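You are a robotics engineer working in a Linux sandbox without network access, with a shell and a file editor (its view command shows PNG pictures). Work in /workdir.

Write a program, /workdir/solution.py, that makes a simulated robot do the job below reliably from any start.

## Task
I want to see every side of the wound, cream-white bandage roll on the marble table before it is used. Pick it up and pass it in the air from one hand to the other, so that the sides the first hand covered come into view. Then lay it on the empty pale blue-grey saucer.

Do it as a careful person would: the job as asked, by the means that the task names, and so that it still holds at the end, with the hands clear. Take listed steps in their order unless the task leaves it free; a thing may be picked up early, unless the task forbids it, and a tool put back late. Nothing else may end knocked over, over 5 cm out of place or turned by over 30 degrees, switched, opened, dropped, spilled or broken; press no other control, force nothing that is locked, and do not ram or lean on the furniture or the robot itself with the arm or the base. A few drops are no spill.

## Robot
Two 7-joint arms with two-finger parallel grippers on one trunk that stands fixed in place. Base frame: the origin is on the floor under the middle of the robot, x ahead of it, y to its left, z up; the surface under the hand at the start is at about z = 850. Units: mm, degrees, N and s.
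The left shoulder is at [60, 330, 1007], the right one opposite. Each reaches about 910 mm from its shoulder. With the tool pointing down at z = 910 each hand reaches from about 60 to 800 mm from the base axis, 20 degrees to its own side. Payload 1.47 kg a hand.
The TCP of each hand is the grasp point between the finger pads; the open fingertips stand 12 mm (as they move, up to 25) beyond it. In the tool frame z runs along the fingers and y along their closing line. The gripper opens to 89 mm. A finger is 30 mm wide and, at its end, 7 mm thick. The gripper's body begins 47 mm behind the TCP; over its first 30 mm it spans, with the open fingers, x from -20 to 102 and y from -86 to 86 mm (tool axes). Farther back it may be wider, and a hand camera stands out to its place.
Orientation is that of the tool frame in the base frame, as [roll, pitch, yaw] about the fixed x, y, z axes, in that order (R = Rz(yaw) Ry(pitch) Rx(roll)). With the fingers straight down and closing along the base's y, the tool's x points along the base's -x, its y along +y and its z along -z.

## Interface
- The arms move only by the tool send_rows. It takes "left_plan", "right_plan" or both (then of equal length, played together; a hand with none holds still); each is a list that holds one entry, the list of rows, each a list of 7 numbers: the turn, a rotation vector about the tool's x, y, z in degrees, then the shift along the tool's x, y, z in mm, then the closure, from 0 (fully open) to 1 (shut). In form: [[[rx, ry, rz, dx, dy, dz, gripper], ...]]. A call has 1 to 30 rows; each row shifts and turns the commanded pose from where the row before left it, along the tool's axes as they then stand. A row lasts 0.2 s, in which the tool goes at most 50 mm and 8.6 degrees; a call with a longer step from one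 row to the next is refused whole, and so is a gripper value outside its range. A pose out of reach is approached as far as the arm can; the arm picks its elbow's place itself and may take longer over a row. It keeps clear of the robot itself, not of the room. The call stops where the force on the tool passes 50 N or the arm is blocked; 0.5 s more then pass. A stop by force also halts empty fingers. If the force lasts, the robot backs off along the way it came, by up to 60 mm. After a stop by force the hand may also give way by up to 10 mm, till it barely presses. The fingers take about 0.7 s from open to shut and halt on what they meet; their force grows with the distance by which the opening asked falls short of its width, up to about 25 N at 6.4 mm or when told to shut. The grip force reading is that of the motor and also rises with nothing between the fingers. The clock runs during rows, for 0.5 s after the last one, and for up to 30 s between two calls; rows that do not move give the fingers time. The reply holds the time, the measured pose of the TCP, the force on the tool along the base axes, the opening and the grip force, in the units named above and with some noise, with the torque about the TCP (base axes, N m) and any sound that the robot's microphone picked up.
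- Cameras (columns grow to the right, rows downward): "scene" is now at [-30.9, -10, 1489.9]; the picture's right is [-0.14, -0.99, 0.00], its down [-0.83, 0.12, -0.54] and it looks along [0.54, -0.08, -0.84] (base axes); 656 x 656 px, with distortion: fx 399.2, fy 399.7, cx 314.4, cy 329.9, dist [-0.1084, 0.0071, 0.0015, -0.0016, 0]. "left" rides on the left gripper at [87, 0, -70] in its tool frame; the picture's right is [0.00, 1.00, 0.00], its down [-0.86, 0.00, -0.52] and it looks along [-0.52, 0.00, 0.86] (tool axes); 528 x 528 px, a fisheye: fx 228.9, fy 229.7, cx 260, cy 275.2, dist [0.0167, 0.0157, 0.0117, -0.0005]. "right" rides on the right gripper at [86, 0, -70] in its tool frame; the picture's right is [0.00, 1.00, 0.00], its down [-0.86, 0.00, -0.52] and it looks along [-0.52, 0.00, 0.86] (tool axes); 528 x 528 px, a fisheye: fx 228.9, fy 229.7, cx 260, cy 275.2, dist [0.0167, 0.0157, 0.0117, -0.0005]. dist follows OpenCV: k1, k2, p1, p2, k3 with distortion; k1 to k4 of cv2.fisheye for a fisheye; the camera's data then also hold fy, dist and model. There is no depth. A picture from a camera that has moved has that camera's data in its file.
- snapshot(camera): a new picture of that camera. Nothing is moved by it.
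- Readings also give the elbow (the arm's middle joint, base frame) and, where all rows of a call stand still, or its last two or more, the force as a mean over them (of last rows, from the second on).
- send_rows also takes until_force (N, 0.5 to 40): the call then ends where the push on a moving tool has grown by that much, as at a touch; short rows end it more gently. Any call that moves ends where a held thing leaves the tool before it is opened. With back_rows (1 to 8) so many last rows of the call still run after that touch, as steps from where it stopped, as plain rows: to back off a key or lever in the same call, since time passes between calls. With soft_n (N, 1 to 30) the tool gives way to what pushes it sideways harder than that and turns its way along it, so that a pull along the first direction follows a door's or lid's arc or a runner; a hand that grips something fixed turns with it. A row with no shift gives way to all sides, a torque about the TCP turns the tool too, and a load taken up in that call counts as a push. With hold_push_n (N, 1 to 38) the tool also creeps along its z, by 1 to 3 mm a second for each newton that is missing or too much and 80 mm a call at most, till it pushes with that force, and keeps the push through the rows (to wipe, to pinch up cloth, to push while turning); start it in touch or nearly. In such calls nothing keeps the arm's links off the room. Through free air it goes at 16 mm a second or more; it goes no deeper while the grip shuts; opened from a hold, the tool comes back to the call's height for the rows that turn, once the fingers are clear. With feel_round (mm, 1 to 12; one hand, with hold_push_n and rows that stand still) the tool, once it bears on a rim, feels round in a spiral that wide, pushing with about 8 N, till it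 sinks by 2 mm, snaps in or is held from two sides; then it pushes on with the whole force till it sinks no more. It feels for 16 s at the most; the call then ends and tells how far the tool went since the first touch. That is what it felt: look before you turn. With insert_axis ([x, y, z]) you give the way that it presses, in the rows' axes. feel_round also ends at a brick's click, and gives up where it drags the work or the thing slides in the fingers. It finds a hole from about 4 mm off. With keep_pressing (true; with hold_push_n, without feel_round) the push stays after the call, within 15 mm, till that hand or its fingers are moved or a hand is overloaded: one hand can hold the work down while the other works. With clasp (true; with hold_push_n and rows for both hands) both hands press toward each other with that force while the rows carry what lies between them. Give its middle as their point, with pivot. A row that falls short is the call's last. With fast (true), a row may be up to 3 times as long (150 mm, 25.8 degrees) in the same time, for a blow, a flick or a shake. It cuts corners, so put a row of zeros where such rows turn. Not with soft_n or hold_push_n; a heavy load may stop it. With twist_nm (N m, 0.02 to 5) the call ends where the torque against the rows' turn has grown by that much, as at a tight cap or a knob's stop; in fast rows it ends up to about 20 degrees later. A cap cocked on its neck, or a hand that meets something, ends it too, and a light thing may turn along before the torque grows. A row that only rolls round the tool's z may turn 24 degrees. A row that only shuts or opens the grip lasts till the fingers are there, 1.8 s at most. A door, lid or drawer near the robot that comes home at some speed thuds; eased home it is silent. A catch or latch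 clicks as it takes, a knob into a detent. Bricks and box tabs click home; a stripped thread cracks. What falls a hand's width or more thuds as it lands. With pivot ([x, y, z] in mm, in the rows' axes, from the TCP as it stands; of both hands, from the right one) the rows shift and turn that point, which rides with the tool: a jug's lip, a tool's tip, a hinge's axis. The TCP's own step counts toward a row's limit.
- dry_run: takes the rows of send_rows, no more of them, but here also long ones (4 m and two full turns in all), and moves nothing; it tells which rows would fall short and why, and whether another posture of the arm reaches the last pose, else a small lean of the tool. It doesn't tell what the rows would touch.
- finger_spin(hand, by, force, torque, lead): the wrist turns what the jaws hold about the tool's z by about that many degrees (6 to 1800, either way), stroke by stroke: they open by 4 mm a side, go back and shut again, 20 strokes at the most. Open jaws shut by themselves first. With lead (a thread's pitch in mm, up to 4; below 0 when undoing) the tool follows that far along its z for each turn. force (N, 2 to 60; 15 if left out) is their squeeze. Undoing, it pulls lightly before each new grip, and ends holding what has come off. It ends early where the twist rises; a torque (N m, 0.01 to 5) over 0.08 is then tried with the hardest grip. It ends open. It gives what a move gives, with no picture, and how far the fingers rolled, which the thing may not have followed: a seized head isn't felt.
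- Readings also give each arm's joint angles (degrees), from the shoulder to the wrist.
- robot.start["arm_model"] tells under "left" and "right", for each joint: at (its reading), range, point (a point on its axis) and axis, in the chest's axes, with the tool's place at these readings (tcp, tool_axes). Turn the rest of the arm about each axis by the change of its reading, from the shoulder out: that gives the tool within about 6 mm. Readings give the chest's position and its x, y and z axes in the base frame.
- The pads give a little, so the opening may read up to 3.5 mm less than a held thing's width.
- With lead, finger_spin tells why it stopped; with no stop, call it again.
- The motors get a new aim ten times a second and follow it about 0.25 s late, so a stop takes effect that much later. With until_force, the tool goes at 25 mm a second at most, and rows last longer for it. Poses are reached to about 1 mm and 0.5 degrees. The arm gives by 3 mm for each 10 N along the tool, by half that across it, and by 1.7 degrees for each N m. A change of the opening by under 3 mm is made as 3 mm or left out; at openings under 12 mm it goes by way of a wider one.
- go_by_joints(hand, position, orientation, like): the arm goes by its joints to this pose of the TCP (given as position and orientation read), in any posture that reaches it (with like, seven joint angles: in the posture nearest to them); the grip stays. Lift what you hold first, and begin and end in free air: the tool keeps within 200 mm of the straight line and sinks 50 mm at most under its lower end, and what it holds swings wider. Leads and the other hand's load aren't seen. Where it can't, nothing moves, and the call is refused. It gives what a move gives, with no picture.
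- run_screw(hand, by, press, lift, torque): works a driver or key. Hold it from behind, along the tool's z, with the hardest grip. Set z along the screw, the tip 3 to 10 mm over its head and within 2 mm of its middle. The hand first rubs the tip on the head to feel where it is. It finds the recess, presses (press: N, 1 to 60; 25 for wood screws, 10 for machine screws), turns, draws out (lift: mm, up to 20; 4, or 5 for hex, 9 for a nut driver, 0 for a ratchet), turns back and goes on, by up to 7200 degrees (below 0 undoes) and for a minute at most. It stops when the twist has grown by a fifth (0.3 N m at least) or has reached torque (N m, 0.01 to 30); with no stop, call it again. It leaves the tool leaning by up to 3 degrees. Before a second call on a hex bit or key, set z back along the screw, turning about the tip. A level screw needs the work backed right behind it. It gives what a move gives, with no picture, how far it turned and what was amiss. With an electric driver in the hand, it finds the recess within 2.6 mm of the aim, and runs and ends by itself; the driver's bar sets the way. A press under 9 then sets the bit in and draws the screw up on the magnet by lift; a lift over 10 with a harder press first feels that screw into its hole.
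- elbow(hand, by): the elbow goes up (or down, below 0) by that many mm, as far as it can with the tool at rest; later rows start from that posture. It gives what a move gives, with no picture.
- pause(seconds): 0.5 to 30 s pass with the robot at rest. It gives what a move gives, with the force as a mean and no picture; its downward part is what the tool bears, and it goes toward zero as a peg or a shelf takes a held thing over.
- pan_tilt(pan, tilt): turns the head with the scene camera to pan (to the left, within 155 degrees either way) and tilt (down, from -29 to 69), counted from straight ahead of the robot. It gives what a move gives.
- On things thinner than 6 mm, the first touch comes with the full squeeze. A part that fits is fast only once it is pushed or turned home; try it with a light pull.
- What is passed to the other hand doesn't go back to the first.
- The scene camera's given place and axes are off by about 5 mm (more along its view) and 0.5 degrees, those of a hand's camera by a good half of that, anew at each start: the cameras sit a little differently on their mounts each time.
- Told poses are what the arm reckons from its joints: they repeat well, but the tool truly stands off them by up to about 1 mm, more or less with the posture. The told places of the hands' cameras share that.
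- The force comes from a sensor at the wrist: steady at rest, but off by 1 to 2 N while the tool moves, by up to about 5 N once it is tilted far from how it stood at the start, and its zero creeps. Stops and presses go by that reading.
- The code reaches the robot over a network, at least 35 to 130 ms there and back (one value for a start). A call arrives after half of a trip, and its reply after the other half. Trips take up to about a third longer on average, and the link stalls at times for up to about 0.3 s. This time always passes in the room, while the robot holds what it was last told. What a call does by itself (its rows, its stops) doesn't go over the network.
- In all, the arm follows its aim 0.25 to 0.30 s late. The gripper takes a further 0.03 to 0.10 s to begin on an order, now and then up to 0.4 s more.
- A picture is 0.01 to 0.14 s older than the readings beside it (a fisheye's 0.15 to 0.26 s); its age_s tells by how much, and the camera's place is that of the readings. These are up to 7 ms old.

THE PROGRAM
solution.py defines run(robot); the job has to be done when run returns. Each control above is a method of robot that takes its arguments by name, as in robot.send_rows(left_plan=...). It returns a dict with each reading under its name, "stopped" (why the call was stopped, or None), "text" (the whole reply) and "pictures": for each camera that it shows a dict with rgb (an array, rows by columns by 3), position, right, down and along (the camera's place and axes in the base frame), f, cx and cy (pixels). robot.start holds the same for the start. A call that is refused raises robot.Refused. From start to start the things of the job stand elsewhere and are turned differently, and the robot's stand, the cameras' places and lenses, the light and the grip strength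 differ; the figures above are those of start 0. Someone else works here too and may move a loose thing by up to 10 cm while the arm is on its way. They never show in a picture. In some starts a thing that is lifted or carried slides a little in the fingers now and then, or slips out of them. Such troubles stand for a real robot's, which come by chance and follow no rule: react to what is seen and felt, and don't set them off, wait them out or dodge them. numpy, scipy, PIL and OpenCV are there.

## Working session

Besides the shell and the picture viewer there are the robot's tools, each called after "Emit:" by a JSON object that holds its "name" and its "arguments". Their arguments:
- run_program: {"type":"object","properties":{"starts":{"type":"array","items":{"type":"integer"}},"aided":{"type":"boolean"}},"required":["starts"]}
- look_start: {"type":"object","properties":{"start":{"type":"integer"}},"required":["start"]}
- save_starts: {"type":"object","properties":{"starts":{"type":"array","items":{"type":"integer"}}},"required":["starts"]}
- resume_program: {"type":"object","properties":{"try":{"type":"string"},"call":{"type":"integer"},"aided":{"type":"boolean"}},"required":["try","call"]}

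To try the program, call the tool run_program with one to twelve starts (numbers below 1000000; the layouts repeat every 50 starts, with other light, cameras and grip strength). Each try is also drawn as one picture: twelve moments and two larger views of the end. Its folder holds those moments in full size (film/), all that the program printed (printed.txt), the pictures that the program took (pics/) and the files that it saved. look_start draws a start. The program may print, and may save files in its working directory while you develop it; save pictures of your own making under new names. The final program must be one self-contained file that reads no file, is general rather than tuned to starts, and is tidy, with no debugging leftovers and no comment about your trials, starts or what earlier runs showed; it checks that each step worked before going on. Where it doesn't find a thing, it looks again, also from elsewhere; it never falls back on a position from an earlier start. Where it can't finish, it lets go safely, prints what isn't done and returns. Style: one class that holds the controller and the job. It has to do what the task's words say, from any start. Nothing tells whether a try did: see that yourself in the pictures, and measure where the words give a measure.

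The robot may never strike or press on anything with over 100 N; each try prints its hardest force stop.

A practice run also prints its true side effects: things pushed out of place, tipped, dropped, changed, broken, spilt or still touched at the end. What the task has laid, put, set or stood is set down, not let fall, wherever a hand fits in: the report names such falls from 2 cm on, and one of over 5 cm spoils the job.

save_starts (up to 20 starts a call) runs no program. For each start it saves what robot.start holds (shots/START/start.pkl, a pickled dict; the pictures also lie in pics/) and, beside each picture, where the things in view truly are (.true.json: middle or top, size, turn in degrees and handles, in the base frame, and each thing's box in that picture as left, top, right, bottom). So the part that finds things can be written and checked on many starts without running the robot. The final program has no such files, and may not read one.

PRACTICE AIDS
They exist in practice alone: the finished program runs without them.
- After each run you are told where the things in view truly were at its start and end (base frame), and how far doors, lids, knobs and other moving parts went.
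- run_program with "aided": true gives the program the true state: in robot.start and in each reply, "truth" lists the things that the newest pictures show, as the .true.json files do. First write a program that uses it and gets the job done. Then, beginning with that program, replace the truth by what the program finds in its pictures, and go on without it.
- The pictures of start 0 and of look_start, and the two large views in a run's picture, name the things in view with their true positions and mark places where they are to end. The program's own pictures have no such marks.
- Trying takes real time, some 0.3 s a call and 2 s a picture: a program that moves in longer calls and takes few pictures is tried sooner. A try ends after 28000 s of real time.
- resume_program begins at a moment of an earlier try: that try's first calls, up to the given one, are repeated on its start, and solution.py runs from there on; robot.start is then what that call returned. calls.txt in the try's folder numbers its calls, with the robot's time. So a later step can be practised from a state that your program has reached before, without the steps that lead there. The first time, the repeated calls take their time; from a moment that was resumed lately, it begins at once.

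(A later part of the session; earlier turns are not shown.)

Emit:
{"name": "run_program", "arguments": {"starts": [30,31,32,33,34,35,36,37,38,39]}}

```text
start 30: the program ran to its end; ended at 89 s after 58 calls; force stops 0; side effects: none; picture: runs/014_start30/film.png
truly, at the start (base frame, mm): bandage roll middle [388.0, 181.0, 873.0], turned -124.0 degrees; salad saucer middle [345.0, -147.0, 860.0], turned 139.0 degrees; espresso cup middle [520.0, 290.0, 879.0], turned 90.0 degrees; brass mortar middle [560.0, 90.0, 901.0], turned 90.0 degrees; almond cup middle [530.0, 380.0, 900.0], turned 90.0 degrees; brass pestle middle [487.0, -15.0, 869.0], turned 0.0 degrees; blue thread reel middle [300.0, 431.0, 870.0], turned 90.0 degrees; green olive middle [564.0, -141.0, 863.0], turned 144.0 degrees; green olive middle [572.0, -115.0, 863.0], turned 47.0 degrees; walnut middle [541.0, -249.0, 868.0], turned 60.0 degrees; green olive middle [584.0, -164.0, 863.0], turned -164.0 degrees; olive dish middle [590.0, -135.0, 858.0], turned 90.0 degrees; green olive middle [602.0, -144.0, 863.0], turned -56.0 degrees; green olive middle [608.0, -119.0, 863.0], turned 4.0 degrees; walnut middle [572.0, -281.0, 868.0], turned -129.0 degrees; walnut middle [595.0, -249.0, 868.0], turned 165.0 degrees
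truly, at the end (base frame, mm): bandage roll middle [343.0, -151.0, 884.0], turned -14.0 degrees; salad saucer middle [345.0, -147.0, 860.0], turned 139.0 degrees; blue thread reel middle [300.0, 431.0, 870.0], turned 90.0 degrees; espresso cup middle [520.0, 290.0, 879.0], turned 90.0 degrees; almond cup middle [530.0, 380.0, 900.0], turned 90.0 degrees; walnut middle [541.0, -249.0, 868.0], turned 60.0 degrees; walnut middle [572.0, -281.0, 868.0], turned -129.0 degrees; walnut middle [575.0, -321.0, 868.0], turned -176.0 degrees; walnut dish middle [570.0, -280.0, 858.0], turned 90.0 degrees; brass mortar middle [560.0, 90.0, 901.0], turned 90.0 degrees; walnut middle [595.0, -249.0, 868.0], turned 165.0 degrees; green olive middle [564.0, -141.0, 863.0], turned 144.0 degrees; green olive middle [584.0, -164.0, 863.0], turned -164.0 degrees; brass pestle middle [487.0, -15.0, 869.0], turned 0.0 degrees; walnut middle [610.0, -287.0, 868.0], turned -128.0 degrees; green olive middle [572.0, -115.0, 863.0], turned 47.0 degrees
The roll was passed from hand to hand, shown and laid on the saucer.

start 31: the program ran to its end; ended at 97 s after 58 calls; force stops 0; side effects: none; picture: runs/014_start31/film.png
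truly, at the start (base frame, mm): bandage roll middle [260.0, 628.0, 873.0], turned -113.0 degrees; salad saucer middle [312.0, 232.0, 860.0], turned 47.0 degrees; brass pestle middle [487.0, -15.0, 869.0], turned 0.0 degrees; brass mortar middle [560.0, 90.0, 901.0], turned 90.0 degrees; green olive middle [572.0, -115.0, 863.0], turned 47.0 degrees; green olive middle [564.0, -141.0, 863.0], turned 144.0 degrees; green olive middle [608.0, -119.0, 863.0], turned 4.0 degrees; olive dish middle [590.0, -135.0, 858.0], turned 90.0 degrees; green olive middle [602.0, -144.0, 863.0], turned -56.0 degrees; green olive middle [584.0, -164.0, 863.0], turned -164.0 degrees; espresso cup middle [520.0, 290.0, 879.0], turned 90.0 degrees; blue thread reel middle [300.0, 542.0, 870.0], turned 90.0 degrees; walnut middle [541.0, -249.0, 868.0], turned 60.0 degrees; olive pitter plunger middle [800.0, -40.0, 1023.0], slid to -0.0 (shut 0.0, open 44.0); walnut middle [595.0, -249.0, 868.0], turned 165.0 degrees; walnut middle [572.0, -281.0, 868.0], turned -129.0 degrees
truly, at the end (base frame, mm): bandage roll middle [312.0, 232.0, 884.0], turned -60.0 degrees; salad saucer middle [312.0, 232.0, 860.0], turned 47.0 degrees; espresso cup middle [520.0, 290.0, 879.0], turned 90.0 degrees; almond cup middle [530.0, 380.0, 900.0], turned 90.0 degrees; walnut middle [541.0, -249.0, 868.0], turned 60.0 degrees; walnut middle [572.0, -281.0, 868.0], turned -129.0 degrees; walnut middle [575.0, -321.0, 868.0], turned -176.0 degrees; walnut dish middle [570.0, -280.0, 858.0], turned 90.0 degrees; brass mortar middle [560.0, 90.0, 901.0], turned 90.0 degrees; walnut middle [595.0, -249.0, 868.0], turned 165.0 degrees; green olive middle [564.0, -141.0, 863.0], turned 144.0 degrees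; green olive middle [584.0, -164.0, 863.0], turned -164.0 degrees; blue thread reel middle [300.0, 542.0, 870.0], turned 90.0 degrees; brass pestle middle [487.0, -15.0, 869.0], turned 0.0 degrees; walnut middle [610.0, -287.0, 868.0], turned -128.0 degrees; green olive middle [572.0, -115.0, 863.0], turned 47.0 degrees
truly, parts that move: olive pitter plunger slides from 0 (shut) to 44 (open) mm: -0 at the start, -0 to -0 on the way, -0 at the end
The roll was passed from hand to hand, shown and laid on the saucer.

start 32: the program ran to its end; ended at 93 s after 58 calls; force stops 0; side effects: none; picture: runs/014_start32/film.png
truly, at the start (base frame, mm): bandage roll middle [213.0, 274.0, 873.0], turned 68.0 degrees; salad saucer middle [263.0, 87.0, 860.0], turned -6.0 degrees; blue thread reel middle [300.0, 476.0, 870.0], turned 90.0 degrees; brass pestle middle [487.0, -15.0, 869.0], turned 0.0 degrees; brass mortar middle [560.0, 90.0, 901.0], turned 90.0 degrees; almond cup middle [530.0, 380.0, 900.0], turned 90.0 degrees; espresso cup middle [520.0, 290.0, 879.0], turned 90.0 degrees; green olive middle [572.0, -115.0, 863.0], turned 47.0 degrees; green olive middle [564.0, -141.0, 863.0], turned 144.0 degrees; green olive middle [608.0, -119.0, 863.0], turned 4.0 degrees; olive dish middle [590.0, -135.0, 858.0], turned 90.0 degrees; date middle [575.0, 510.0, 863.0], turned -43.0 degrees; green olive middle [602.0, -144.0, 863.0], turned -56.0 degrees; green olive middle [584.0, -164.0, 863.0], turned -164.0 degrees; date middle [554.0, 551.0, 863.0], turned -97.0 degrees; date middle [594.0, 537.0, 863.0], turned 90.0 degrees
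truly, at the end (base frame, mm): bandage roll middle [263.0, 87.0, 884.0], turned 105.0 degrees; salad saucer middle [263.0, 87.0, 860.0], turned -6.0 degrees; espresso cup middle [520.0, 290.0, 879.0], turned 90.0 degrees; almond cup middle [530.0, 380.0, 900.0], turned 90.0 degrees; walnut middle [541.0, -249.0, 868.0], turned 60.0 degrees; blue thread reel middle [300.0, 476.0, 870.0], turned 90.0 degrees; walnut middle [572.0, -281.0, 868.0], turned -129.0 degrees; walnut middle [575.0, -321.0, 868.0], turned -176.0 degrees; walnut dish middle [570.0, -280.0, 858.0], turned 90.0 degrees; walnut middle [595.0, -249.0, 868.0], turned 165.0 degrees; brass mortar middle [560.0, 90.0, 901.0], turned 90.0 degrees; green olive middle [564.0, -141.0, 863.0], turned 144.0 degrees; green olive middle [584.0, -164.0, 863.0], turned -164.0 degrees; brass pestle middle [487.0, -15.0, 869.0], turned 0.0 degrees; walnut middle [610.0, -287.0, 868.0], turned -128.0 degrees; green olive middle [572.0, -115.0, 863.0], turned 47.0 degrees
The roll was passed from hand to hand, shown and laid on the saucer.

start 33: the program ran to its end; ended at 84 s after 58 calls; force stops 0; side effects: none; picture: runs/014_start33/film.png
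truly, at the start (base frame, mm): bandage roll middle [402.0, 246.0, 873.0], turned 166.0 degrees; salad saucer middle [373.0, -434.0, 860.0], turned -152.0 degrees; walnut middle [541.0, -249.0, 868.0], turned 60.0 degrees; walnut middle [572.0, -281.0, 868.0], turned -129.0 degrees; walnut dish middle [570.0, -280.0, 858.0], turned 90.0 degrees; walnut middle [575.0, -321.0, 868.0], turned -176.0 degrees; walnut middle [595.0, -249.0, 868.0], turned 165.0 degrees; green olive middle [565.0, -141.0, 863.0], turned 144.0 degrees; blue thread reel middle [300.0, 167.0, 870.0], turned 90.0 degrees; green olive middle [585.0, -164.0, 863.0], turned -164.0 degrees; walnut middle [610.0, -287.0, 868.0], turned -128.0 degrees; brass mortar middle [560.0, 90.0, 901.0], turned 90.0 degrees; brass pestle middle [487.0, -15.0, 869.0], turned 0.0 degrees; green olive middle [572.0, -114.0, 863.0], turned 47.0 degrees; green olive middle [602.0, -144.0, 863.0], turned -56.0 degrees; olive dish middle [590.0, -135.0, 858.0], turned 90.0 degrees
truly, at the end (base frame, mm): bandage roll middle [376.0, -435.0, 884.0], turned -134.0 degrees; salad saucer middle [373.0, -434.0, 860.0], turned -152.0 degrees; blue thread reel middle [300.0, 167.0, 870.0], turned 90.0 degrees; espresso cup middle [520.0, 290.0, 879.0], turned 90.0 degrees; almond cup middle [530.0, 380.0, 900.0], turned 90.0 degrees; walnut middle [541.0, -249.0, 868.0], turned 60.0 degrees; walnut middle [572.0, -281.0, 868.0], turned -129.0 degrees; walnut middle [575.0, -321.0, 868.0], turned -176.0 degrees; walnut dish middle [570.0, -280.0, 858.0], turned 90.0 degrees; brass mortar middle [560.0, 90.0, 901.0], turned 90.0 degrees; walnut middle [595.0, -249.0, 868.0], turned 165.0 degrees; green olive middle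 [565.0, -141.0, 863.0], turned 144.0 degrees; green olive middle [585.0, -164.0, 863.0], turned -164.0 degrees; brass pestle middle [487.0, -15.0, 869.0], turned 0.0 degrees; walnut middle [610.0, -287.0, 868.0], turned -128.0 degrees; green olive middle [572.0, -114.0, 863.0], turned 47.0 degrees
The roll was passed from hand to hand, shown and laid on the saucer.

start 34: the program ran to its end; ended at 104 s after 59 calls; force stops 0; side effects: none; picture: runs/014_start34/film.png
truly, at the start (base frame, mm): bandage roll middle [255.0, -202.0, 873.0], turned -38.0 degrees; salad saucer middle [412.0, -217.0, 860.0], turned 4.0 degrees; water glass middle [650.0, -460.0, 903.0], turned 90.0 degrees; orange half middle [595.0, -575.0, 868.0], turned 84.0 degrees; walnut middle [625.0, -371.0, 868.0], turned -176.0 degrees; blue thread reel middle [350.0, 139.0, 870.0], turned 90.0 degrees; walnut middle [591.0, -299.0, 868.0], turned 60.0 degrees; walnut middle [622.0, -331.0, 868.0], turned -129.0 degrees; orange half middle [593.0, -659.0, 868.0], turned 85.0 degrees; walnut dish middle [620.0, -330.0, 858.0], turned 90.0 degrees; walnut middle [660.0, -337.0, 868.0], turned -128.0 degrees; orange half middle [680.0, -574.0, 868.0], turned 88.0 degrees; walnut middle [645.0, -299.0, 868.0], turned 165.0 degrees; brass pestle middle [537.0, -65.0, 869.0], turned 0.0 degrees; orange middle [551.0, -750.0, 886.0]; orange half middle [678.0, -659.0, 868.0], turned 82.0 degrees
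truly, at the end (base frame, mm): bandage roll middle [412.0, -218.0, 884.0], turned 165.0 degrees; salad saucer middle [412.0, -217.0, 860.0], turned 4.0 degrees; blue thread reel middle [350.0, 139.0, 870.0], turned 90.0 degrees; espresso cup middle [570.0, 240.0, 879.0], turned 90.0 degrees; almond cup middle [580.0, 330.0, 900.0], turned 90.0 degrees; walnut middle [591.0, -299.0, 868.0], turned 60.0 degrees; brass pestle middle [537.0, -65.0, 869.0], turned 0.0 degrees; green olive middle [615.0, -191.0, 863.0], turned 144.0 degrees; walnut middle [622.0, -331.0, 868.0], turned -129.0 degrees; walnut dish middle [620.0, -330.0, 858.0], turned 90.0 degrees; green olive middle [622.0, -164.0, 863.0], turned 47.0 degrees; green olive middle [635.0, -214.0, 863.0], turned -164.0 degrees; walnut middle [625.0, -371.0, 868.0], turned -176.0 degrees; walnut middle [645.0, -299.0, 868.0], turned 165.0 degrees; olive dish middle [640.0, -185.0, 858.0], turned 90.0 degrees; green olive middle [652.0, -194.0, 863.0], turned -56.0 degrees
The roll was passed from hand to hand, shown and laid on the saucer.

start 35: the program ran to its end; ended at 86 s after 58 calls; force stops 0; side effects: none; picture: runs/014_start35/film.png
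truly, at the start (base frame, mm): bandage roll middle [279.0, 175.0, 873.0], turned -159.0 degrees; salad saucer middle [253.0, -293.0, 860.0], turned -146.0 degrees; walnut middle [542.0, -349.0, 868.0], turned 60.0 degrees; espresso cup middle [520.0, 190.0, 879.0], turned 90.0 degrees; brass mortar middle [560.0, -10.0, 901.0], turned 90.0 degrees; brass pestle middle [487.0, -115.0, 869.0], turned 0.0 degrees; green olive middle [565.0, -241.0, 863.0], turned 144.0 degrees; green olive middle [572.0, -214.0, 863.0], turned 47.0 degrees; green olive middle [585.0, -264.0, 863.0], turned -164.0 degrees; walnut middle [572.0, -381.0, 868.0], turned -129.0 degrees; walnut dish middle [570.0, -380.0, 858.0], turned 90.0 degrees; walnut middle [595.0, -349.0, 868.0], turned 165.0 degrees; olive dish middle [590.0, -235.0, 858.0], turned 90.0 degrees; green olive middle [602.0, -244.0, 863.0], turned -56.0 degrees; walnut middle [575.0, -421.0, 868.0], turned -176.0 degrees; almond cup middle [530.0, 280.0, 900.0], turned 90.0 degrees
truly, at the end (base frame, mm): bandage roll middle [251.0, -292.0, 884.0], turned -105.0 degrees; salad saucer middle [253.0, -293.0, 860.0], turned -146.0 degrees; blue thread reel middle [300.0, 326.0, 870.0], turned 90.0 degrees; almond cup middle [530.0, 280.0, 900.0], turned 90.0 degrees; espresso cup middle [520.0, 190.0, 879.0], turned 90.0 degrees; brass pestle middle [487.0, -115.0, 869.0], turned 0.0 degrees; walnut middle [542.0, -349.0, 868.0], turned 60.0 degrees; green olive middle [565.0, -241.0, 863.0], turned 144.0 degrees; green olive middle [572.0, -214.0, 863.0], turned 47.0 degrees; green olive middle [585.0, -264.0, 863.0], turned -164.0 degrees; walnut middle [572.0, -381.0, 868.0], turned -129.0 degrees; olive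 dish middle [590.0, -235.0, 858.0], turned 90.0 degrees; green olive middle [602.0, -244.0, 863.0], turned -56.0 degrees; walnut dish middle [570.0, -380.0, 858.0], turned 90.0 degrees; walnut middle [595.0, -349.0, 868.0], turned 165.0 degrees; green olive middle [608.0, -218.0, 863.0], turned 4.0 degrees
The roll was passed from hand to hand, shown and laid on the saucer.

start 36: the program ran to its end; ended at 94 s after 58 calls; force stops 0; side effects: none; picture: runs/014_start36/film.png
truly, at the start (base frame, mm): bandage roll middle [308.0, 214.0, 873.0], turned 102.0 degrees; salad saucer middle [395.0, 86.0, 860.0], turned -170.0 degrees; brass pestle middle [487.0, -115.0, 869.0], turned 0.0 degrees; brass mortar middle [560.0, -10.0, 901.0], turned 90.0 degrees; espresso cup middle [520.0, 190.0, 879.0], turned 90.0 degrees; blue thread reel middle [300.0, 429.0, 870.0], turned 90.0 degrees; green olive middle [572.0, -214.0, 863.0], turned 47.0 degrees; almond cup middle [530.0, 280.0, 900.0], turned 90.0 degrees; green olive middle [565.0, -241.0, 863.0], turned 144.0 degrees; green olive middle [608.0, -218.0, 863.0], turned 4.0 degrees; olive dish middle [590.0, -235.0, 858.0], turned 90.0 degrees; green olive middle [602.0, -244.0, 863.0], turned -56.0 degrees; green olive middle [585.0, -264.0, 863.0], turned -164.0 degrees; walnut middle [542.0, -349.0, 868.0], turned 60.0 degrees; olive pitter plunger middle [800.0, -140.0, 1023.0], slid to -0.0 (shut 0.0, open 44.0); date middle [574.0, 410.0, 863.0], turned -43.0 degrees
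truly, at the end (base frame, mm): bandage roll middle [397.0, 84.0, 884.0], turned 15.0 degrees; salad saucer middle [395.0, 86.0, 860.0], turned -170.0 degrees; almond cup middle [530.0, 280.0, 900.0], turned 90.0 degrees; blue thread reel middle [300.0, 429.0, 870.0], turned 90.0 degrees; espresso cup middle [520.0, 190.0, 879.0], turned 90.0 degrees; brass pestle middle [487.0, -115.0, 869.0], turned 0.0 degrees; walnut middle [542.0, -349.0, 868.0], turned 60.0 degrees; green olive middle [565.0, -241.0, 863.0], turned 144.0 degrees; green olive middle [572.0, -214.0, 863.0], turned 47.0 degrees; green olive middle [585.0, -264.0, 863.0], turned -164.0 degrees; walnut middle [572.0, -381.0, 868.0], turned -129.0 degrees; olive dish middle [590.0, -235.0, 858.0], turned 90.0 degrees; green olive middle [602.0, -244.0, 863.0], turned -56.0 degrees; walnut dish middle [570.0, -380.0, 858.0], turned 90.0 degrees; walnut middle [595.0, -349.0, 868.0], turned 165.0 degrees; green olive middle [608.0, -218.0, 863.0], turned 4.0 degrees
truly, parts that move: olive pitter plunger slides from 0 (shut) to 44 (open) mm: -0 at the start, -0 to -0 on the way, -0 at the end
The roll was passed from hand to hand, shown and laid on the saucer.

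start 37: the program ran to its end; ended at 87 s after 58 calls; force stops 0; side effects: none; picture: runs/014_start37/film.png
truly, at the start (base frame, mm): bandage roll middle [396.0, 434.0, 873.0], turned 8.0 degrees; salad saucer middle [279.0, 115.0, 860.0], turned -66.0 degrees; brass mortar middle [560.0, 40.0, 901.0], turned 90.0 degrees; blue thread reel middle [300.0, 413.0, 870.0], turned 90.0 degrees; brass pestle middle [487.0, -65.0, 869.0], turned 0.0 degrees; espresso cup middle [520.0, 240.0, 879.0], turned 90.0 degrees; zest grater middle [500.0, 650.0, 947.0], turned 90.0 degrees; almond cup middle [530.0, 330.0, 900.0], turned 90.0 degrees; date middle [554.0, 501.0, 863.0], turned -97.0 degrees; green olive middle [572.0, -165.0, 863.0], turned 47.0 degrees; date middle [575.0, 460.0, 863.0], turned -43.0 degrees; green olive middle [564.0, -191.0, 863.0], turned 144.0 degrees; green olive middle [608.0, -169.0, 863.0], turned 4.0 degrees; date middle [580.0, 535.0, 863.0], turned 125.0 degrees; olive dish middle [590.0, -185.0, 858.0], turned 90.0 degrees; date middle [594.0, 487.0, 863.0], turned 90.0 degrees
truly, at the end (base frame, mm): bandage roll middle [279.0, 114.0, 884.0], turned 105.0 degrees; salad saucer middle [279.0, 115.0, 860.0], turned -66.0 degrees; blue thread reel middle [300.0, 413.0, 870.0], turned 90.0 degrees; espresso cup middle [520.0, 240.0, 879.0], turned 90.0 degrees; almond cup middle [530.0, 330.0, 900.0], turned 90.0 degrees; walnut middle [541.0, -299.0, 868.0], turned 60.0 degrees; brass pestle middle [487.0, -65.0, 869.0], turned 0.0 degrees; green olive middle [564.0, -191.0, 863.0], turned 144.0 degrees; walnut middle [572.0, -331.0, 868.0], turned -129.0 degrees; walnut dish middle [570.0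, -330.0, 858.0], turned 90.0 degrees; green olive middle [584.0, -214.0, 863.0], turned -164.0 degrees; green olive middle [572.0, -165.0, 863.0], turned 47.0 degrees; walnut middle [595.0, -299.0, 868.0], turned 165.0 degrees; walnut middle [575.0, -371.0, 868.0], turned -176.0 degrees; olive dish middle [590.0, -185.0, 858.0], turned 90.0 degrees; green olive middle [602.0, -194.0, 863.0], turned -56.0 degrees
The roll was passed from hand to hand, shown and laid on the saucer.

start 38: the program ran to its end; ended at 98 s after 58 calls; force stops 0; side effects: none; picture: runs/014_start38/film.png
truly, at the start (base frame, mm): bandage roll middle [404.0, 475.0, 873.0], turned 123.0 degrees; salad saucer middle [262.0, 133.0, 860.0], turned -121.0 degrees; brass pestle middle [487.0, -15.0, 869.0], turned 0.0 degrees; brass mortar middle [560.0, 90.0, 901.0], turned 90.0 degrees; almond cup middle [530.0, 380.0, 900.0], turned 90.0 degrees; blue thread reel middle [300.0, 496.0, 870.0], turned 90.0 degrees; espresso cup middle [520.0, 290.0, 879.0], turned 90.0 degrees; green olive middle [572.0, -114.0, 863.0], turned 47.0 degrees; date middle [574.0, 510.0, 863.0], turned -43.0 degrees; date middle [554.0, 551.0, 863.0], turned -97.0 degrees; green olive middle [565.0, -141.0, 863.0], turned 144.0 degrees; date middle [594.0, 538.0, 863.0], turned 90.0 degrees; zest grater middle [500.0, 700.0, 947.0], turned 90.0 degrees; green olive middle [608.0, -118.0, 863.0], turned 4.0 degrees; olive dish middle [590.0, -135.0, 858.0], turned 90.0 degrees; date middle [616.0, 496.0, 863.0], turned -166.0 degrees
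truly, at the end (base frame, mm): bandage roll middle [263.0, 133.0, 884.0], turned -60.0 degrees; salad saucer middle [262.0, 133.0, 860.0], turned -121.0 degrees; espresso cup middle [520.0, 290.0, 879.0], turned 90.0 degrees; almond cup middle [530.0, 380.0, 900.0], turned 90.0 degrees; walnut middle [541.0, -249.0, 868.0], turned 60.0 degrees; blue thread reel middle [300.0, 496.0, 870.0], turned 90.0 degrees; walnut middle [572.0, -281.0, 868.0], turned -129.0 degrees; walnut middle [575.0, -321.0, 868.0], turned -176.0 degrees; walnut dish middle [570.0, -280.0, 858.0], turned 90.0 degrees; brass mortar middle [560.0, 90.0, 901.0], turned 90.0 degrees; walnut middle [595.0, -249.0, 868.0], turned 165.0 degrees; green olive middle [565.0, -141.0, 863.0], turned 144.0 degrees; green olive middle [585.0, -164.0, 863.0], turned -164.0 degrees; brass pestle middle [487.0, -15.0, 869.0], turned 0.0 degrees; walnut middle [610.0, -287.0, 868.0], turned -128.0 degrees; green olive middle [572.0, -114.0, 863.0], turned 47.0 degrees
The roll was passed from hand to hand, shown and laid on the saucer.

start 39: the program ran to its end; ended at 85 s after 58 calls; force stops 0; side effects: none; picture: runs/014_start39/film.png
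truly, at the start (base frame, mm): bandage roll middle [384.0, 263.0, 873.0], turned 28.0 degrees; salad saucer middle [370.0, -63.0, 860.0], turned 114.0 degrees; blue thread reel middle [350.0, 343.0, 870.0], turned 90.0 degrees; brass pestle middle [537.0, -65.0, 869.0], turned 0.0 degrees; almond cup middle [580.0, 330.0, 900.0], turned 90.0 degrees; espresso cup middle [570.0, 240.0, 879.0], turned 90.0 degrees; brass mortar middle [610.0, 40.0, 901.0], turned 90.0 degrees; green olive middle [622.0, -164.0, 863.0], turned 47.0 degrees; green olive middle [615.0, -191.0, 863.0], turned 144.0 degrees; olive dish middle [640.0, -185.0, 858.0], turned 90.0 degrees; date middle [624.0, 460.0, 863.0], turned -43.0 degrees; green olive middle [658.0, -168.0, 863.0], turned 4.0 degrees; green olive middle [635.0, -214.0, 863.0], turned -164.0 degrees; green olive middle [652.0, -194.0, 863.0], turned -56.0 degrees; date middle [604.0, 501.0, 863.0], turned -97.0 degrees; walnut middle [591.0, -299.0, 868.0], turned 60.0 degrees
truly, at the end (base frame, mm): bandage roll middle [372.0, -64.0, 884.0], turned 90.0 degrees; salad saucer middle [370.0, -63.0, 860.0], turned 114.0 degrees; blue thread reel middle [350.0, 343.0, 870.0], turned 90.0 degrees; espresso cup middle [570.0, 240.0, 879.0], turned 90.0 degrees; almond cup middle [580.0, 330.0, 900.0], turned 90.0 degrees; walnut middle [591.0, -299.0, 868.0], turned 60.0 degrees; brass pestle middle [537.0, -65.0, 869.0], turned 0.0 degrees; green olive middle [615.0, -191.0, 863.0], turned 144.0 degrees; walnut middle [622.0, -331.0, 868.0], turned -129.0 degrees; walnut dish middle [620.0, -330.0, 858.0], turned 90.0 degrees; green olive middle [622.0, -164.0, 863.0], turned 47.0 degrees; green olive middle [635.0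, -214.0, 863.0], turned -164.0 degrees; walnut middle [625.0, -371.0, 868.0], turned -176.0 degrees; walnut middle [645.0, -299.0, 868.0], turned 165.0 degrees; olive dish middle [640.0, -185.0, 858.0], turned 90.0 degrees; green olive middle [652.0, -194.0, 863.0], turned -56.0 degrees
The roll was passed from hand to hand, shown and laid on the saucer.
```

```bash
cd /workdir && cmp solution.py dev/final.py && echo same && wc -l solution.py && grep -nE "open\(|truth|pickle|imwrite|np\.save" solution.py | head
```

```text
same
665 solution.py
```

Emit:
{"name": "run_program", "arguments": {"starts": [40,41,42,43,44,45,46,47,48,49], "aided": false}}

```text
start 40: the program ran to its end; ended at 85 s after 58 calls; force stops 0; side effects: none; picture: runs/015_start40/film.png
truly, at the start (base frame, mm): bandage roll middle [239.0, 115.0, 873.0], turned 107.0 degrees; salad saucer middle [261.0, -159.0, 860.0], turned -167.0 degrees; blue thread reel middle [300.0, 190.0, 870.0], turned 90.0 degrees; espresso cup middle [520.0, 240.0, 879.0], turned 90.0 degrees; brass pestle middle [487.0, -65.0, 869.0], turned 0.0 degrees; brass mortar middle [560.0, 40.0, 901.0], turned 90.0 degrees; almond cup middle [530.0, 330.0, 900.0], turned 90.0 degrees; green olive middle [565.0, -191.0, 863.0], turned 144.0 degrees; green olive middle [572.0, -164.0, 863.0], turned 47.0 degrees; walnut middle [541.0, -299.0, 868.0], turned 60.0 degrees; green olive middle [585.0, -214.0, 863.0], turned -164.0 degrees; olive dish middle [590.0, -185.0, 858.0], turned 90.0 degrees; green olive middle [602.0, -194.0, 863.0], turned -56.0 degrees; green olive middle [608.0, -168.0, 863.0], turned 4.0 degrees; walnut middle [572.0, -331.0, 868.0], turned -129.0 degrees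; walnut middle [595.0, -299.0, 868.0], turned 165.0 degrees
truly, at the end (base frame, mm): bandage roll middle [262.0, -158.0, 884.0], turned -90.0 degrees; salad saucer middle [261.0, -159.0, 860.0], turned -167.0 degrees; blue thread reel middle [300.0, 190.0, 870.0], turned 90.0 degrees; espresso cup middle [520.0, 240.0, 879.0], turned 90.0 degrees; almond cup middle [530.0, 330.0, 900.0], turned 90.0 degrees; walnut middle [541.0, -299.0, 868.0], turned 60.0 degrees; brass pestle middle [487.0, -65.0, 869.0], turned 0.0 degrees; green olive middle [565.0, -191.0, 863.0], turned 144.0 degrees; walnut middle [572.0, -331.0, 868.0], turned -129.0 degrees; walnut dish middle [570.0, -330.0, 858.0], turned 90.0 degrees; green olive middle [585.0, -214.0, 863.0], turned -164.0 degrees; green olive middle [572.0, -164.0, 863.0], turned 47.0 degrees; walnut middle [595.0, -299.0, 868.0], turned 165.0 degrees; walnut middle [575.0, -371.0, 868.0], turned -176.0 degrees; olive dish middle [590.0, -185.0, 858.0], turned 90.0 degrees; green olive middle [602.0, -194.0, 863.0], turned -56.0 degrees
The roll was passed from hand to hand, shown and laid on the saucer.

start 41: the program ran to its end; ended at 90 s after 58 calls; force stops 0; side effects: none; picture: runs/015_start41/film.png
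truly, at the start (base frame, mm): bandage roll middle [333.0, 78.0, 873.0], turned -175.0 degrees; salad saucer middle [339.0, -321.0, 860.0], turned -112.0 degrees; brass mortar middle [560.0, 40.0, 901.0], turned 90.0 degrees; brass pestle middle [487.0, -65.0, 869.0], turned 0.0 degrees; water glass middle [600.0, -460.0, 903.0], turned 90.0 degrees; walnut middle [575.0, -371.0, 868.0], turned -176.0 degrees; walnut middle [541.0, -299.0, 868.0], turned 60.0 degrees; walnut middle [572.0, -331.0, 868.0], turned -129.0 degrees; walnut dish middle [570.0, -330.0, 858.0], turned 90.0 degrees; orange half middle [545.0, -575.0, 868.0], turned 83.0 degrees; espresso cup middle [520.0, 240.0, 879.0], turned 90.0 degrees; green olive middle [572.0, -165.0, 863.0], turned 47.0 degrees; walnut middle [610.0, -337.0, 868.0], turned -128.0 degrees; walnut middle [595.0, -299.0, 868.0], turned 165.0 degrees; green olive middle [564.0, -191.0, 863.0], turned 144.0 degrees; green olive middle [608.0, -169.0, 863.0], turned 4.0 degrees
truly, at the end (base frame, mm): bandage roll middle [338.0, -320.0, 884.0], turned -120.0 degrees; salad saucer middle [339.0, -321.0, 860.0], turned -112.0 degrees; blue thread reel middle [300.0, 341.0, 870.0], turned 90.0 degrees; espresso cup middle [520.0, 240.0, 879.0], turned 90.0 degrees; almond cup middle [530.0, 330.0, 900.0], turned 90.0 degrees; walnut middle [541.0, -299.0, 868.0], turned 60.0 degrees; brass pestle middle [487.0, -65.0, 869.0], turned 0.0 degrees; green olive middle [564.0, -191.0, 863.0], turned 144.0 degrees; walnut middle [572.0, -331.0, 868.0], turned -129.0 degrees; walnut dish middle [570.0, -330.0, 858.0], turned 90.0 degrees; green olive middle [584.0, -214.0, 863.0], turned -164.0 degrees; green olive middle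 [572.0, -165.0, 863.0], turned 47.0 degrees; walnut middle [595.0, -299.0, 868.0], turned 165.0 degrees; walnut middle [575.0, -371.0, 868.0], turned -176.0 degrees; olive dish middle [590.0, -185.0, 858.0], turned 90.0 degrees; green olive middle [602.0, -194.0, 863.0], turned -56.0 degrees
The roll was passed from hand to hand, shown and laid on the saucer.

start 42: the program ran to its end; ended at 85 s after 58 calls; force stops 0; side effects: none; picture: runs/015_start42/film.png
truly, at the start (base frame, mm): bandage roll middle [233.0, 158.0, 873.0], turned -39.0 degrees; salad saucer middle [307.0, -126.0, 860.0], turned -171.0 degrees; espresso cup middle [520.0, 190.0, 879.0], turned 90.0 degrees; almond cup middle [530.0, 280.0, 900.0], turned 90.0 degrees; brass pestle middle [487.0, -115.0, 869.0], turned 0.0 degrees; blue thread reel middle [300.0, 430.0, 870.0], turned 90.0 degrees; brass mortar middle [560.0, -10.0, 901.0], turned 90.0 degrees; date middle [574.0, 410.0, 863.0], turned -43.0 degrees; green olive middle [572.0, -214.0, 863.0], turned 47.0 degrees; green olive middle [565.0, -241.0, 863.0], turned 144.0 degrees; date middle [616.0, 396.0, 863.0], turned -166.0 degrees; date middle [554.0, 451.0, 863.0], turned -97.0 degrees; date middle [594.0, 438.0, 863.0], turned 90.0 degrees; green olive middle [585.0, -264.0, 863.0], turned -164.0 degrees; olive dish middle [590.0, -235.0, 858.0], turned 90.0 degrees; green olive middle [608.0, -218.0, 863.0], turned 4.0 degrees
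truly, at the end (base frame, mm): bandage roll middle [307.0, -126.0, 884.0], turned 90.0 degrees; salad saucer middle [307.0, -126.0, 860.0], turned -171.0 degrees; almond cup middle [530.0, 280.0, 900.0], turned 90.0 degrees; blue thread reel middle [300.0, 430.0, 870.0], turned 90.0 degrees; espresso cup middle [520.0, 190.0, 879.0], turned 90.0 degrees; brass pestle middle [487.0, -115.0, 869.0], turned 0.0 degrees; walnut middle [542.0, -349.0, 868.0], turned 60.0 degrees; green olive middle [565.0, -241.0, 863.0], turned 144.0 degrees; green olive middle [572.0, -214.0, 863.0], turned 47.0 degrees; green olive middle [585.0, -264.0, 863.0], turned -164.0 degrees; walnut middle [572.0, -381.0, 868.0], turned -129.0 degrees; olive dish middle [590.0, -235.0, 858.0], turned 90.0 degrees; green olive middle [602.0, -244.0, 863.0], turned -56.0 degrees; walnut dish middle [570.0, -380.0, 858.0], turned 90.0 degrees; walnut middle [595.0, -349.0, 868.0], turned 165.0 degrees; green olive middle [608.0, -218.0, 863.0], turned 4.0 degrees
The roll was passed from hand to hand, shown and laid on the saucer.

start 43: the program ran to its end; ended at 91 s after 58 calls; force stops 0; side effects: none; picture: runs/015_start43/film.png
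truly, at the start (base frame, mm): bandage roll middle [318.0, 145.0, 873.0], turned 150.0 degrees; salad saucer middle [321.0, -50.0, 860.0], turned -80.0 degrees; espresso cup middle [520.0, 240.0, 879.0], turned 90.0 degrees; almond cup middle [530.0, 330.0, 900.0], turned 90.0 degrees; brass pestle middle [487.0, -65.0, 869.0], turned 0.0 degrees; blue thread reel middle [206.0, 300.0, 870.0], turned 90.0 degrees; brass mortar middle [560.0, 40.0, 901.0], turned 90.0 degrees; green olive middle [572.0, -165.0, 863.0], turned 47.0 degrees; green olive middle [564.0, -191.0, 863.0], turned 144.0 degrees; olive dish middle [590.0, -185.0, 858.0], turned 90.0 degrees; green olive middle [584.0, -214.0, 863.0], turned -164.0 degrees; green olive middle [608.0, -169.0, 863.0], turned 4.0 degrees; green olive middle [602.0, -194.0, 863.0], turned -56.0 degrees; walnut middle [541.0, -299.0, 868.0], turned 60.0 degrees; date middle [575.0, 460.0, 863.0], turned -43.0 degrees; date middle [617.0, 446.0, 863.0], turned -166.0 degrees
truly, at the end (base frame, mm): bandage roll middle [321.0, -50.0, 884.0], turned 105.0 degrees; salad saucer middle [321.0, -50.0, 860.0], turned -80.0 degrees; blue thread reel middle [206.0, 300.0, 870.0], turned 90.0 degrees; espresso cup middle [520.0, 240.0, 879.0], turned 90.0 degrees; almond cup middle [530.0, 330.0, 900.0], turned 90.0 degrees; walnut middle [541.0, -299.0, 868.0], turned 60.0 degrees; brass pestle middle [487.0, -65.0, 869.0], turned 0.0 degrees; green olive middle [564.0, -191.0, 863.0], turned 144.0 degrees; walnut middle [572.0, -331.0, 868.0], turned -129.0 degrees; walnut dish middle [570.0, -330.0, 858.0], turned 90.0 degrees; green olive middle [584.0, -214.0, 863.0], turned -164.0 degrees; green olive middle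 [572.0, -165.0, 863.0], turned 47.0 degrees; walnut middle [595.0, -299.0, 868.0], turned 165.0 degrees; walnut middle [575.0, -371.0, 868.0], turned -176.0 degrees; olive dish middle [590.0, -185.0, 858.0], turned 90.0 degrees; green olive middle [602.0, -194.0, 863.0], turned -56.0 degrees
The roll was passed from hand to hand, shown and laid on the saucer.

start 44: the program ran to its end; ended at 89 s after 58 calls; force stops 0; side effects: none; picture: runs/015_start44/film.png
truly, at the start (base frame, mm): bandage roll middle [420.0, 53.0, 873.0], turned -37.0 degrees; salad saucer middle [332.0, -351.0, 860.0], turned 179.0 degrees; orange half middle [595.0, -575.0, 868.0], turned 83.0 degrees; water glass middle [650.0, -460.0, 903.0], turned 90.0 degrees; walnut middle [625.0, -371.0, 868.0], turned -176.0 degrees; walnut middle [591.0, -299.0, 868.0], turned 60.0 degrees; walnut middle [622.0, -331.0, 868.0], turned -129.0 degrees; walnut dish middle [620.0, -330.0, 858.0], turned 90.0 degrees; orange half middle [593.0, -659.0, 868.0], turned 85.0 degrees; blue thread reel middle [350.0, 249.0, 870.0], turned 90.0 degrees; walnut middle [660.0, -337.0, 868.0], turned -128.0 degrees; walnut middle [645.0, -299.0, 868.0], turned 165.0 degrees; orange half middle [680.0, -575.0, 868.0], turned 88.0 degrees; brass pestle middle [537.0, -65.0, 869.0], turned 0.0 degrees; orange middle [551.0, -751.0, 886.0]; brass mortar middle [610.0, 40.0, 901.0], turned 90.0 degrees
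truly, at the end (base frame, mm): bandage roll middle [331.0, -353.0, 884.0], turned 60.0 degrees; salad saucer middle [332.0, -351.0, 860.0], turned 179.0 degrees; blue thread reel middle [350.0, 249.0, 870.0], turned 90.0 degrees; espresso cup middle [570.0, 240.0, 879.0], turned 90.0 degrees; almond cup middle [580.0, 330.0, 900.0], turned 90.0 degrees; walnut middle [591.0, -299.0, 868.0], turned 60.0 degrees; brass pestle middle [537.0, -65.0, 869.0], turned 0.0 degrees; green olive middle [614.0, -191.0, 863.0], turned 144.0 degrees; walnut middle [622.0, -331.0, 868.0], turned -129.0 degrees; walnut dish middle [620.0, -330.0, 858.0], turned 90.0 degrees; green olive middle [622.0, -165.0, 863.0], turned 47.0 degrees; green olive middle [634.0, -214.0, 863.0], turned -164.0 degrees; walnut middle [625.0, -371.0, 868.0], turned -176.0 degrees; walnut middle [645.0, -299.0, 868.0], turned 165.0 degrees; olive dish middle [640.0, -185.0, 858.0], turned 90.0 degrees; green olive middle [652.0, -194.0, 863.0], turned -56.0 degrees
The roll was passed from hand to hand, shown and laid on the saucer.

start 45: the program ran to its end; ended at 91 s after 58 calls; force stops 0; side effects: none; picture: runs/015_start45/film.png
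truly, at the start (base frame, mm): bandage roll middle [298.0, -124.0, 873.0], turned -169.0 degrees; salad saucer middle [359.0, -353.0, 860.0], turned -78.0 degrees; orange half middle [595.0, -575.0, 868.0], turned 83.0 degrees; brass pestle middle [537.0, -65.0, 869.0], turned 0.0 degrees; blue thread reel middle [350.0, 158.0, 870.0], turned 90.0 degrees; water glass middle [650.0, -460.0, 903.0], turned 90.0 degrees; brass mortar middle [610.0, 40.0, 901.0], turned 90.0 degrees; orange half middle [593.0, -659.0, 868.0], turned 85.0 degrees; walnut middle [625.0, -371.0, 868.0], turned -176.0 degrees; orange middle [551.0, -751.0, 886.0]; walnut middle [591.0, -299.0, 868.0], turned 60.0 degrees; walnut middle [622.0, -331.0, 868.0], turned -129.0 degrees; walnut dish middle [620.0, -330.0, 858.0], turned 90.0 degrees; orange half middle [680.0, -575.0, 868.0], turned 88.0 degrees; walnut middle [660.0, -337.0, 868.0], turned -128.0 degrees; green olive middle [622.0, -165.0, 863.0], turned 47.0 degrees
truly, at the end (base frame, mm): bandage roll middle [358.0, -353.0, 884.0], turned -120.0 degrees; salad saucer middle [359.0, -353.0, 860.0], turned -78.0 degrees; blue thread reel middle [350.0, 158.0, 870.0], turned 90.0 degrees; espresso cup middle [570.0, 240.0, 879.0], turned 90.0 degrees; almond cup middle [580.0, 330.0, 900.0], turned 90.0 degrees; walnut middle [591.0, -299.0, 868.0], turned 60.0 degrees; brass pestle middle [537.0, -65.0, 869.0], turned 0.0 degrees; green olive middle [614.0, -191.0, 863.0], turned 144.0 degrees; walnut middle [622.0, -331.0, 868.0], turned -129.0 degrees; walnut dish middle [620.0, -330.0, 858.0], turned 90.0 degrees; green olive middle [622.0, -165.0, 863.0], turned 47.0 degrees; green olive middle [634.0, -214.0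, 863.0], turned -164.0 degrees; walnut middle [625.0, -371.0, 868.0], turned -176.0 degrees; walnut middle [645.0, -299.0, 868.0], turned 165.0 degrees; olive dish middle [640.0, -185.0, 858.0], turned 90.0 degrees; green olive middle [652.0, -194.0, 863.0], turned -56.0 degrees
The roll was passed from hand to hand, shown and laid on the saucer.

start 46: the program ran to its end; ended at 92 s after 59 calls; force stops 0; side effects: none; picture: runs/015_start46/film.png
truly, at the start (base frame, mm): bandage roll middle [346.0, 3.0, 873.0], turned -173.0 degrees; salad saucer middle [250.0, -165.0, 860.0], turned 170.0 degrees; brass mortar middle [560.0, 40.0, 901.0], turned 90.0 degrees; blue thread reel middle [300.0, 215.0, 870.0], turned 90.0 degrees; brass pestle middle [487.0, -65.0, 869.0], turned 0.0 degrees; espresso cup middle [520.0, 240.0, 879.0], turned 90.0 degrees; almond cup middle [530.0, 330.0, 900.0], turned 90.0 degrees; walnut middle [541.0, -299.0, 868.0], turned 60.0 degrees; green olive middle [564.0, -191.0, 863.0], turned 144.0 degrees; walnut middle [572.0, -331.0, 868.0], turned -129.0 degrees; green olive middle [572.0, -165.0, 863.0], turned 47.0 degrees; green olive middle [584.0, -214.0, 863.0], turned -164.0 degrees; walnut dish middle [570.0, -330.0, 858.0], turned 90.0 degrees; walnut middle [595.0, -299.0, 868.0], turned 165.0 degrees; walnut middle [575.0, -371.0, 868.0], turned -176.0 degrees; olive dish middle [590.0, -185.0, 858.0], turned 90.0 degrees
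truly, at the end (base frame, mm): bandage roll middle [250.0, -166.0, 884.0], turned 0.0 degrees; salad saucer middle [250.0, -165.0, 860.0], turned 170.0 degrees; blue thread reel middle [300.0, 215.0, 870.0], turned 90.0 degrees; espresso cup middle [520.0, 240.0, 879.0], turned 90.0 degrees; almond cup middle [530.0, 330.0, 900.0], turned 90.0 degrees; walnut middle [541.0, -299.0, 868.0], turned 60.0 degrees; brass pestle middle [487.0, -65.0, 869.0], turned 0.0 degrees; green olive middle [564.0, -191.0, 863.0], turned 144.0 degrees; walnut middle [572.0, -331.0, 868.0], turned -129.0 degrees; walnut dish middle [570.0, -330.0, 858.0], turned 90.0 degrees; green olive middle [584.0, -214.0, 863.0], turned -164.0 degrees; green olive middle [572.0, -165.0, 863.0], turned 47.0 degrees; walnut middle [595.0, -299.0, 868.0], turned 165.0 degrees; walnut middle [575.0, -371.0, 868.0], turned -176.0 degrees; olive dish middle [590.0, -185.0, 858.0], turned 90.0 degrees; green olive middle [602.0, -194.0, 863.0], turned -56.0 degrees
The roll was passed from hand to hand, shown and laid on the saucer.

start 47: the program ran to its end; ended at 95 s after 58 calls; force stops 0; side effects: none; picture: runs/015_start47/film.png
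truly, at the start (base frame, mm): bandage roll middle [316.0, 519.0, 873.0], turned 161.0 degrees; salad saucer middle [347.0, -220.0, 860.0], turned -53.0 degrees; brass pestle middle [487.0, -65.0, 869.0], turned 0.0 degrees; brass mortar middle [560.0, 40.0, 901.0], turned 90.0 degrees; blue thread reel middle [300.0, 431.0, 870.0], turned 90.0 degrees; espresso cup middle [520.0, 240.0, 879.0], turned 90.0 degrees; almond cup middle [530.0, 330.0, 900.0], turned 90.0 degrees; green olive middle [572.0, -165.0, 863.0], turned 47.0 degrees; green olive middle [564.0, -191.0, 863.0], turned 144.0 degrees; green olive middle [608.0, -169.0, 863.0], turned 4.0 degrees; olive dish middle [590.0, -185.0, 858.0], turned 90.0 degrees; green olive middle [602.0, -194.0, 863.0], turned -56.0 degrees; green olive middle [584.0, -214.0, 863.0], turned -164.0 degrees; date middle [575.0, 460.0, 863.0], turned -43.0 degrees; date middle [554.0, 501.0, 863.0], turned -97.0 degrees; zest grater middle [500.0, 650.0, 947.0], turned 90.0 degrees
truly, at the end (base frame, mm): bandage roll middle [347.0, -220.0, 884.0], turned 75.0 degrees; salad saucer middle [347.0, -220.0, 860.0], turned -54.0 degrees; blue thread reel middle [300.0, 431.0, 870.0], turned 90.0 degrees; espresso cup middle [520.0, 240.0, 879.0], turned 90.0 degrees; almond cup middle [530.0, 330.0, 900.0], turned 90.0 degrees; walnut middle [541.0, -299.0, 868.0], turned 60.0 degrees; brass pestle middle [487.0, -65.0, 869.0], turned 0.0 degrees; green olive middle [564.0, -191.0, 863.0], turned 144.0 degrees; walnut middle [572.0, -331.0, 868.0], turned -129.0 degrees; walnut dish middle [570.0, -330.0, 858.0], turned 90.0 degrees; green olive middle [584.0, -214.0, 863.0], turned -164.0 degrees; green olive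 middle [572.0, -165.0, 863.0], turned 47.0 degrees; walnut middle [595.0, -299.0, 868.0], turned 165.0 degrees; walnut middle [575.0, -371.0, 868.0], turned -176.0 degrees; olive dish middle [590.0, -185.0, 858.0], turned 90.0 degrees; green olive middle [602.0, -194.0, 863.0], turned -56.0 degrees
The roll was passed from hand to hand, shown and laid on the saucer.

start 48: the program ran to its end; ended at 95 s after 58 calls; force stops 0; side effects: none; picture: runs/015_start48/film.png
truly, at the start (base frame, mm): bandage roll middle [460.0, 375.0, 873.0], turned 42.0 degrees; salad saucer middle [332.0, 61.0, 860.0], turned -132.0 degrees; blue thread reel middle [350.0, 450.0, 870.0], turned 90.0 degrees; brass mortar middle [610.0, -10.0, 901.0], turned 90.0 degrees; espresso cup middle [570.0, 190.0, 879.0], turned 90.0 degrees; zest grater middle [550.0, 600.0, 947.0], turned 90.0 degrees; brass pestle middle [537.0, -115.0, 869.0], turned 0.0 degrees; almond cup middle [580.0, 280.0, 900.0], turned 90.0 degrees; date middle [604.0, 451.0, 863.0], turned -97.0 degrees; date middle [625.0, 410.0, 863.0], turned -43.0 degrees; date middle [630.0, 485.0, 863.0], turned 125.0 degrees; date middle [644.0, 437.0, 863.0], turned 90.0 degrees; date dish middle [660.0, 450.0, 858.0], turned 90.0 degrees; date middle [671.0, 484.0, 863.0], turned 58.0 degrees; date middle [667.0, 396.0, 863.0], turned -166.0 degrees; green olive middle [622.0, -215.0, 863.0], turned 47.0 degrees
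truly, at the end (base frame, mm): bandage roll middle [332.0, 60.0, 884.0], turned -165.0 degrees; salad saucer middle [332.0, 61.0, 860.0], turned -132.0 degrees; blue thread reel middle [350.0, 450.0, 870.0], turned 90.0 degrees; almond cup middle [580.0, 280.0, 900.0], turned 90.0 degrees; espresso cup middle [570.0, 190.0, 879.0], turned 90.0 degrees; brass pestle middle [537.0, -115.0, 869.0], turned 0.0 degrees; walnut middle [591.0, -349.0, 868.0], turned 60.0 degrees; green olive middle [614.0, -241.0, 863.0], turned 144.0 degrees; green olive middle [622.0, -215.0, 863.0], turned 47.0 degrees; green olive middle [634.0, -264.0, 863.0], turned -164.0 degrees; walnut middle [622.0, -381.0, 868.0], turned -129.0 degrees; olive dish middle [640.0, -235.0, 858.0], turned 90.0 degrees; walnut dish middle [620.0, -380.0, 858.0], turned 90.0 degrees; green olive middle [652.0, -244.0, 863.0], turned -56.0 degrees; walnut middle [645.0, -349.0, 868.0], turned 165.0 degrees; date middle [625.0, 410.0, 863.0], turned -43.0 degrees
The roll was passed from hand to hand, shown and laid on the saucer.

start 49: the program ran to its end; ended at 96 s after 58 calls; force stops 0; side effects: none; picture: runs/015_start49/film.png
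truly, at the start (base frame, mm): bandage roll middle [211.0, 543.0, 873.0], turned -35.0 degrees; salad saucer middle [245.0, -31.0, 860.0], turned 77.0 degrees; brass pestle middle [487.0, -15.0, 869.0], turned 0.0 degrees; brass mortar middle [560.0, 90.0, 901.0], turned 90.0 degrees; espresso cup middle [520.0, 290.0, 879.0], turned 90.0 degrees; green olive middle [572.0, -115.0, 863.0], turned 47.0 degrees; green olive middle [564.0, -141.0, 863.0], turned 144.0 degrees; green olive middle [608.0, -119.0, 863.0], turned 4.0 degrees; olive dish middle [590.0, -135.0, 858.0], turned 90.0 degrees; green olive middle [602.0, -144.0, 863.0], turned -56.0 degrees; green olive middle [584.0, -164.0, 863.0], turned -164.0 degrees; almond cup middle [530.0, 380.0, 900.0], turned 90.0 degrees; blue thread reel middle [300.0, 505.0, 870.0], turned 90.0 degrees; walnut middle [541.0, -249.0, 868.0], turned 60.0 degrees; olive pitter plunger middle [800.0, -40.0, 1023.0], slid to -0.0 (shut 0.0, open 44.0)
truly, at the end (base frame, mm): bandage roll middle [245.0, -33.0, 884.0], turned 18.0 degrees; salad saucer middle [245.0, -31.0, 860.0], turned 77.0 degrees; espresso cup middle [520.0, 290.0, 879.0], turned 90.0 degrees; almond cup middle [530.0, 380.0, 900.0], turned 90.0 degrees; walnut middle [541.0, -249.0, 868.0], turned 60.0 degrees; walnut middle [572.0, -281.0, 868.0], turned -129.0 degrees; blue thread reel middle [300.0, 505.0, 870.0], turned 90.0 degrees; walnut middle [575.0, -321.0, 868.0], turned -176.0 degrees; walnut dish middle [570.0, -280.0, 858.0], turned 90.0 degrees; walnut middle [595.0, -249.0, 868.0], turned 165.0 degrees; brass mortar middle [560.0, 90.0, 901.0], turned 90.0 degrees; green olive middle [564.0, -141.0, 863.0], turned 144.0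 degrees; green olive middle [584.0, -164.0, 863.0], turned -164.0 degrees; brass pestle middle [487.0, -15.0, 869.0], turned 0.0 degrees; walnut middle [610.0, -287.0, 868.0], turned -128.0 degrees; green olive middle [572.0, -115.0, 863.0], turned 47.0 degrees
truly, parts that move: olive pitter plunger slides from 0 (shut) to 44 (open) mm: -0 at the start, -0 to -0 on the way, -0 at the end
The roll was passed from hand to hand, shown and laid on the saucer.
```

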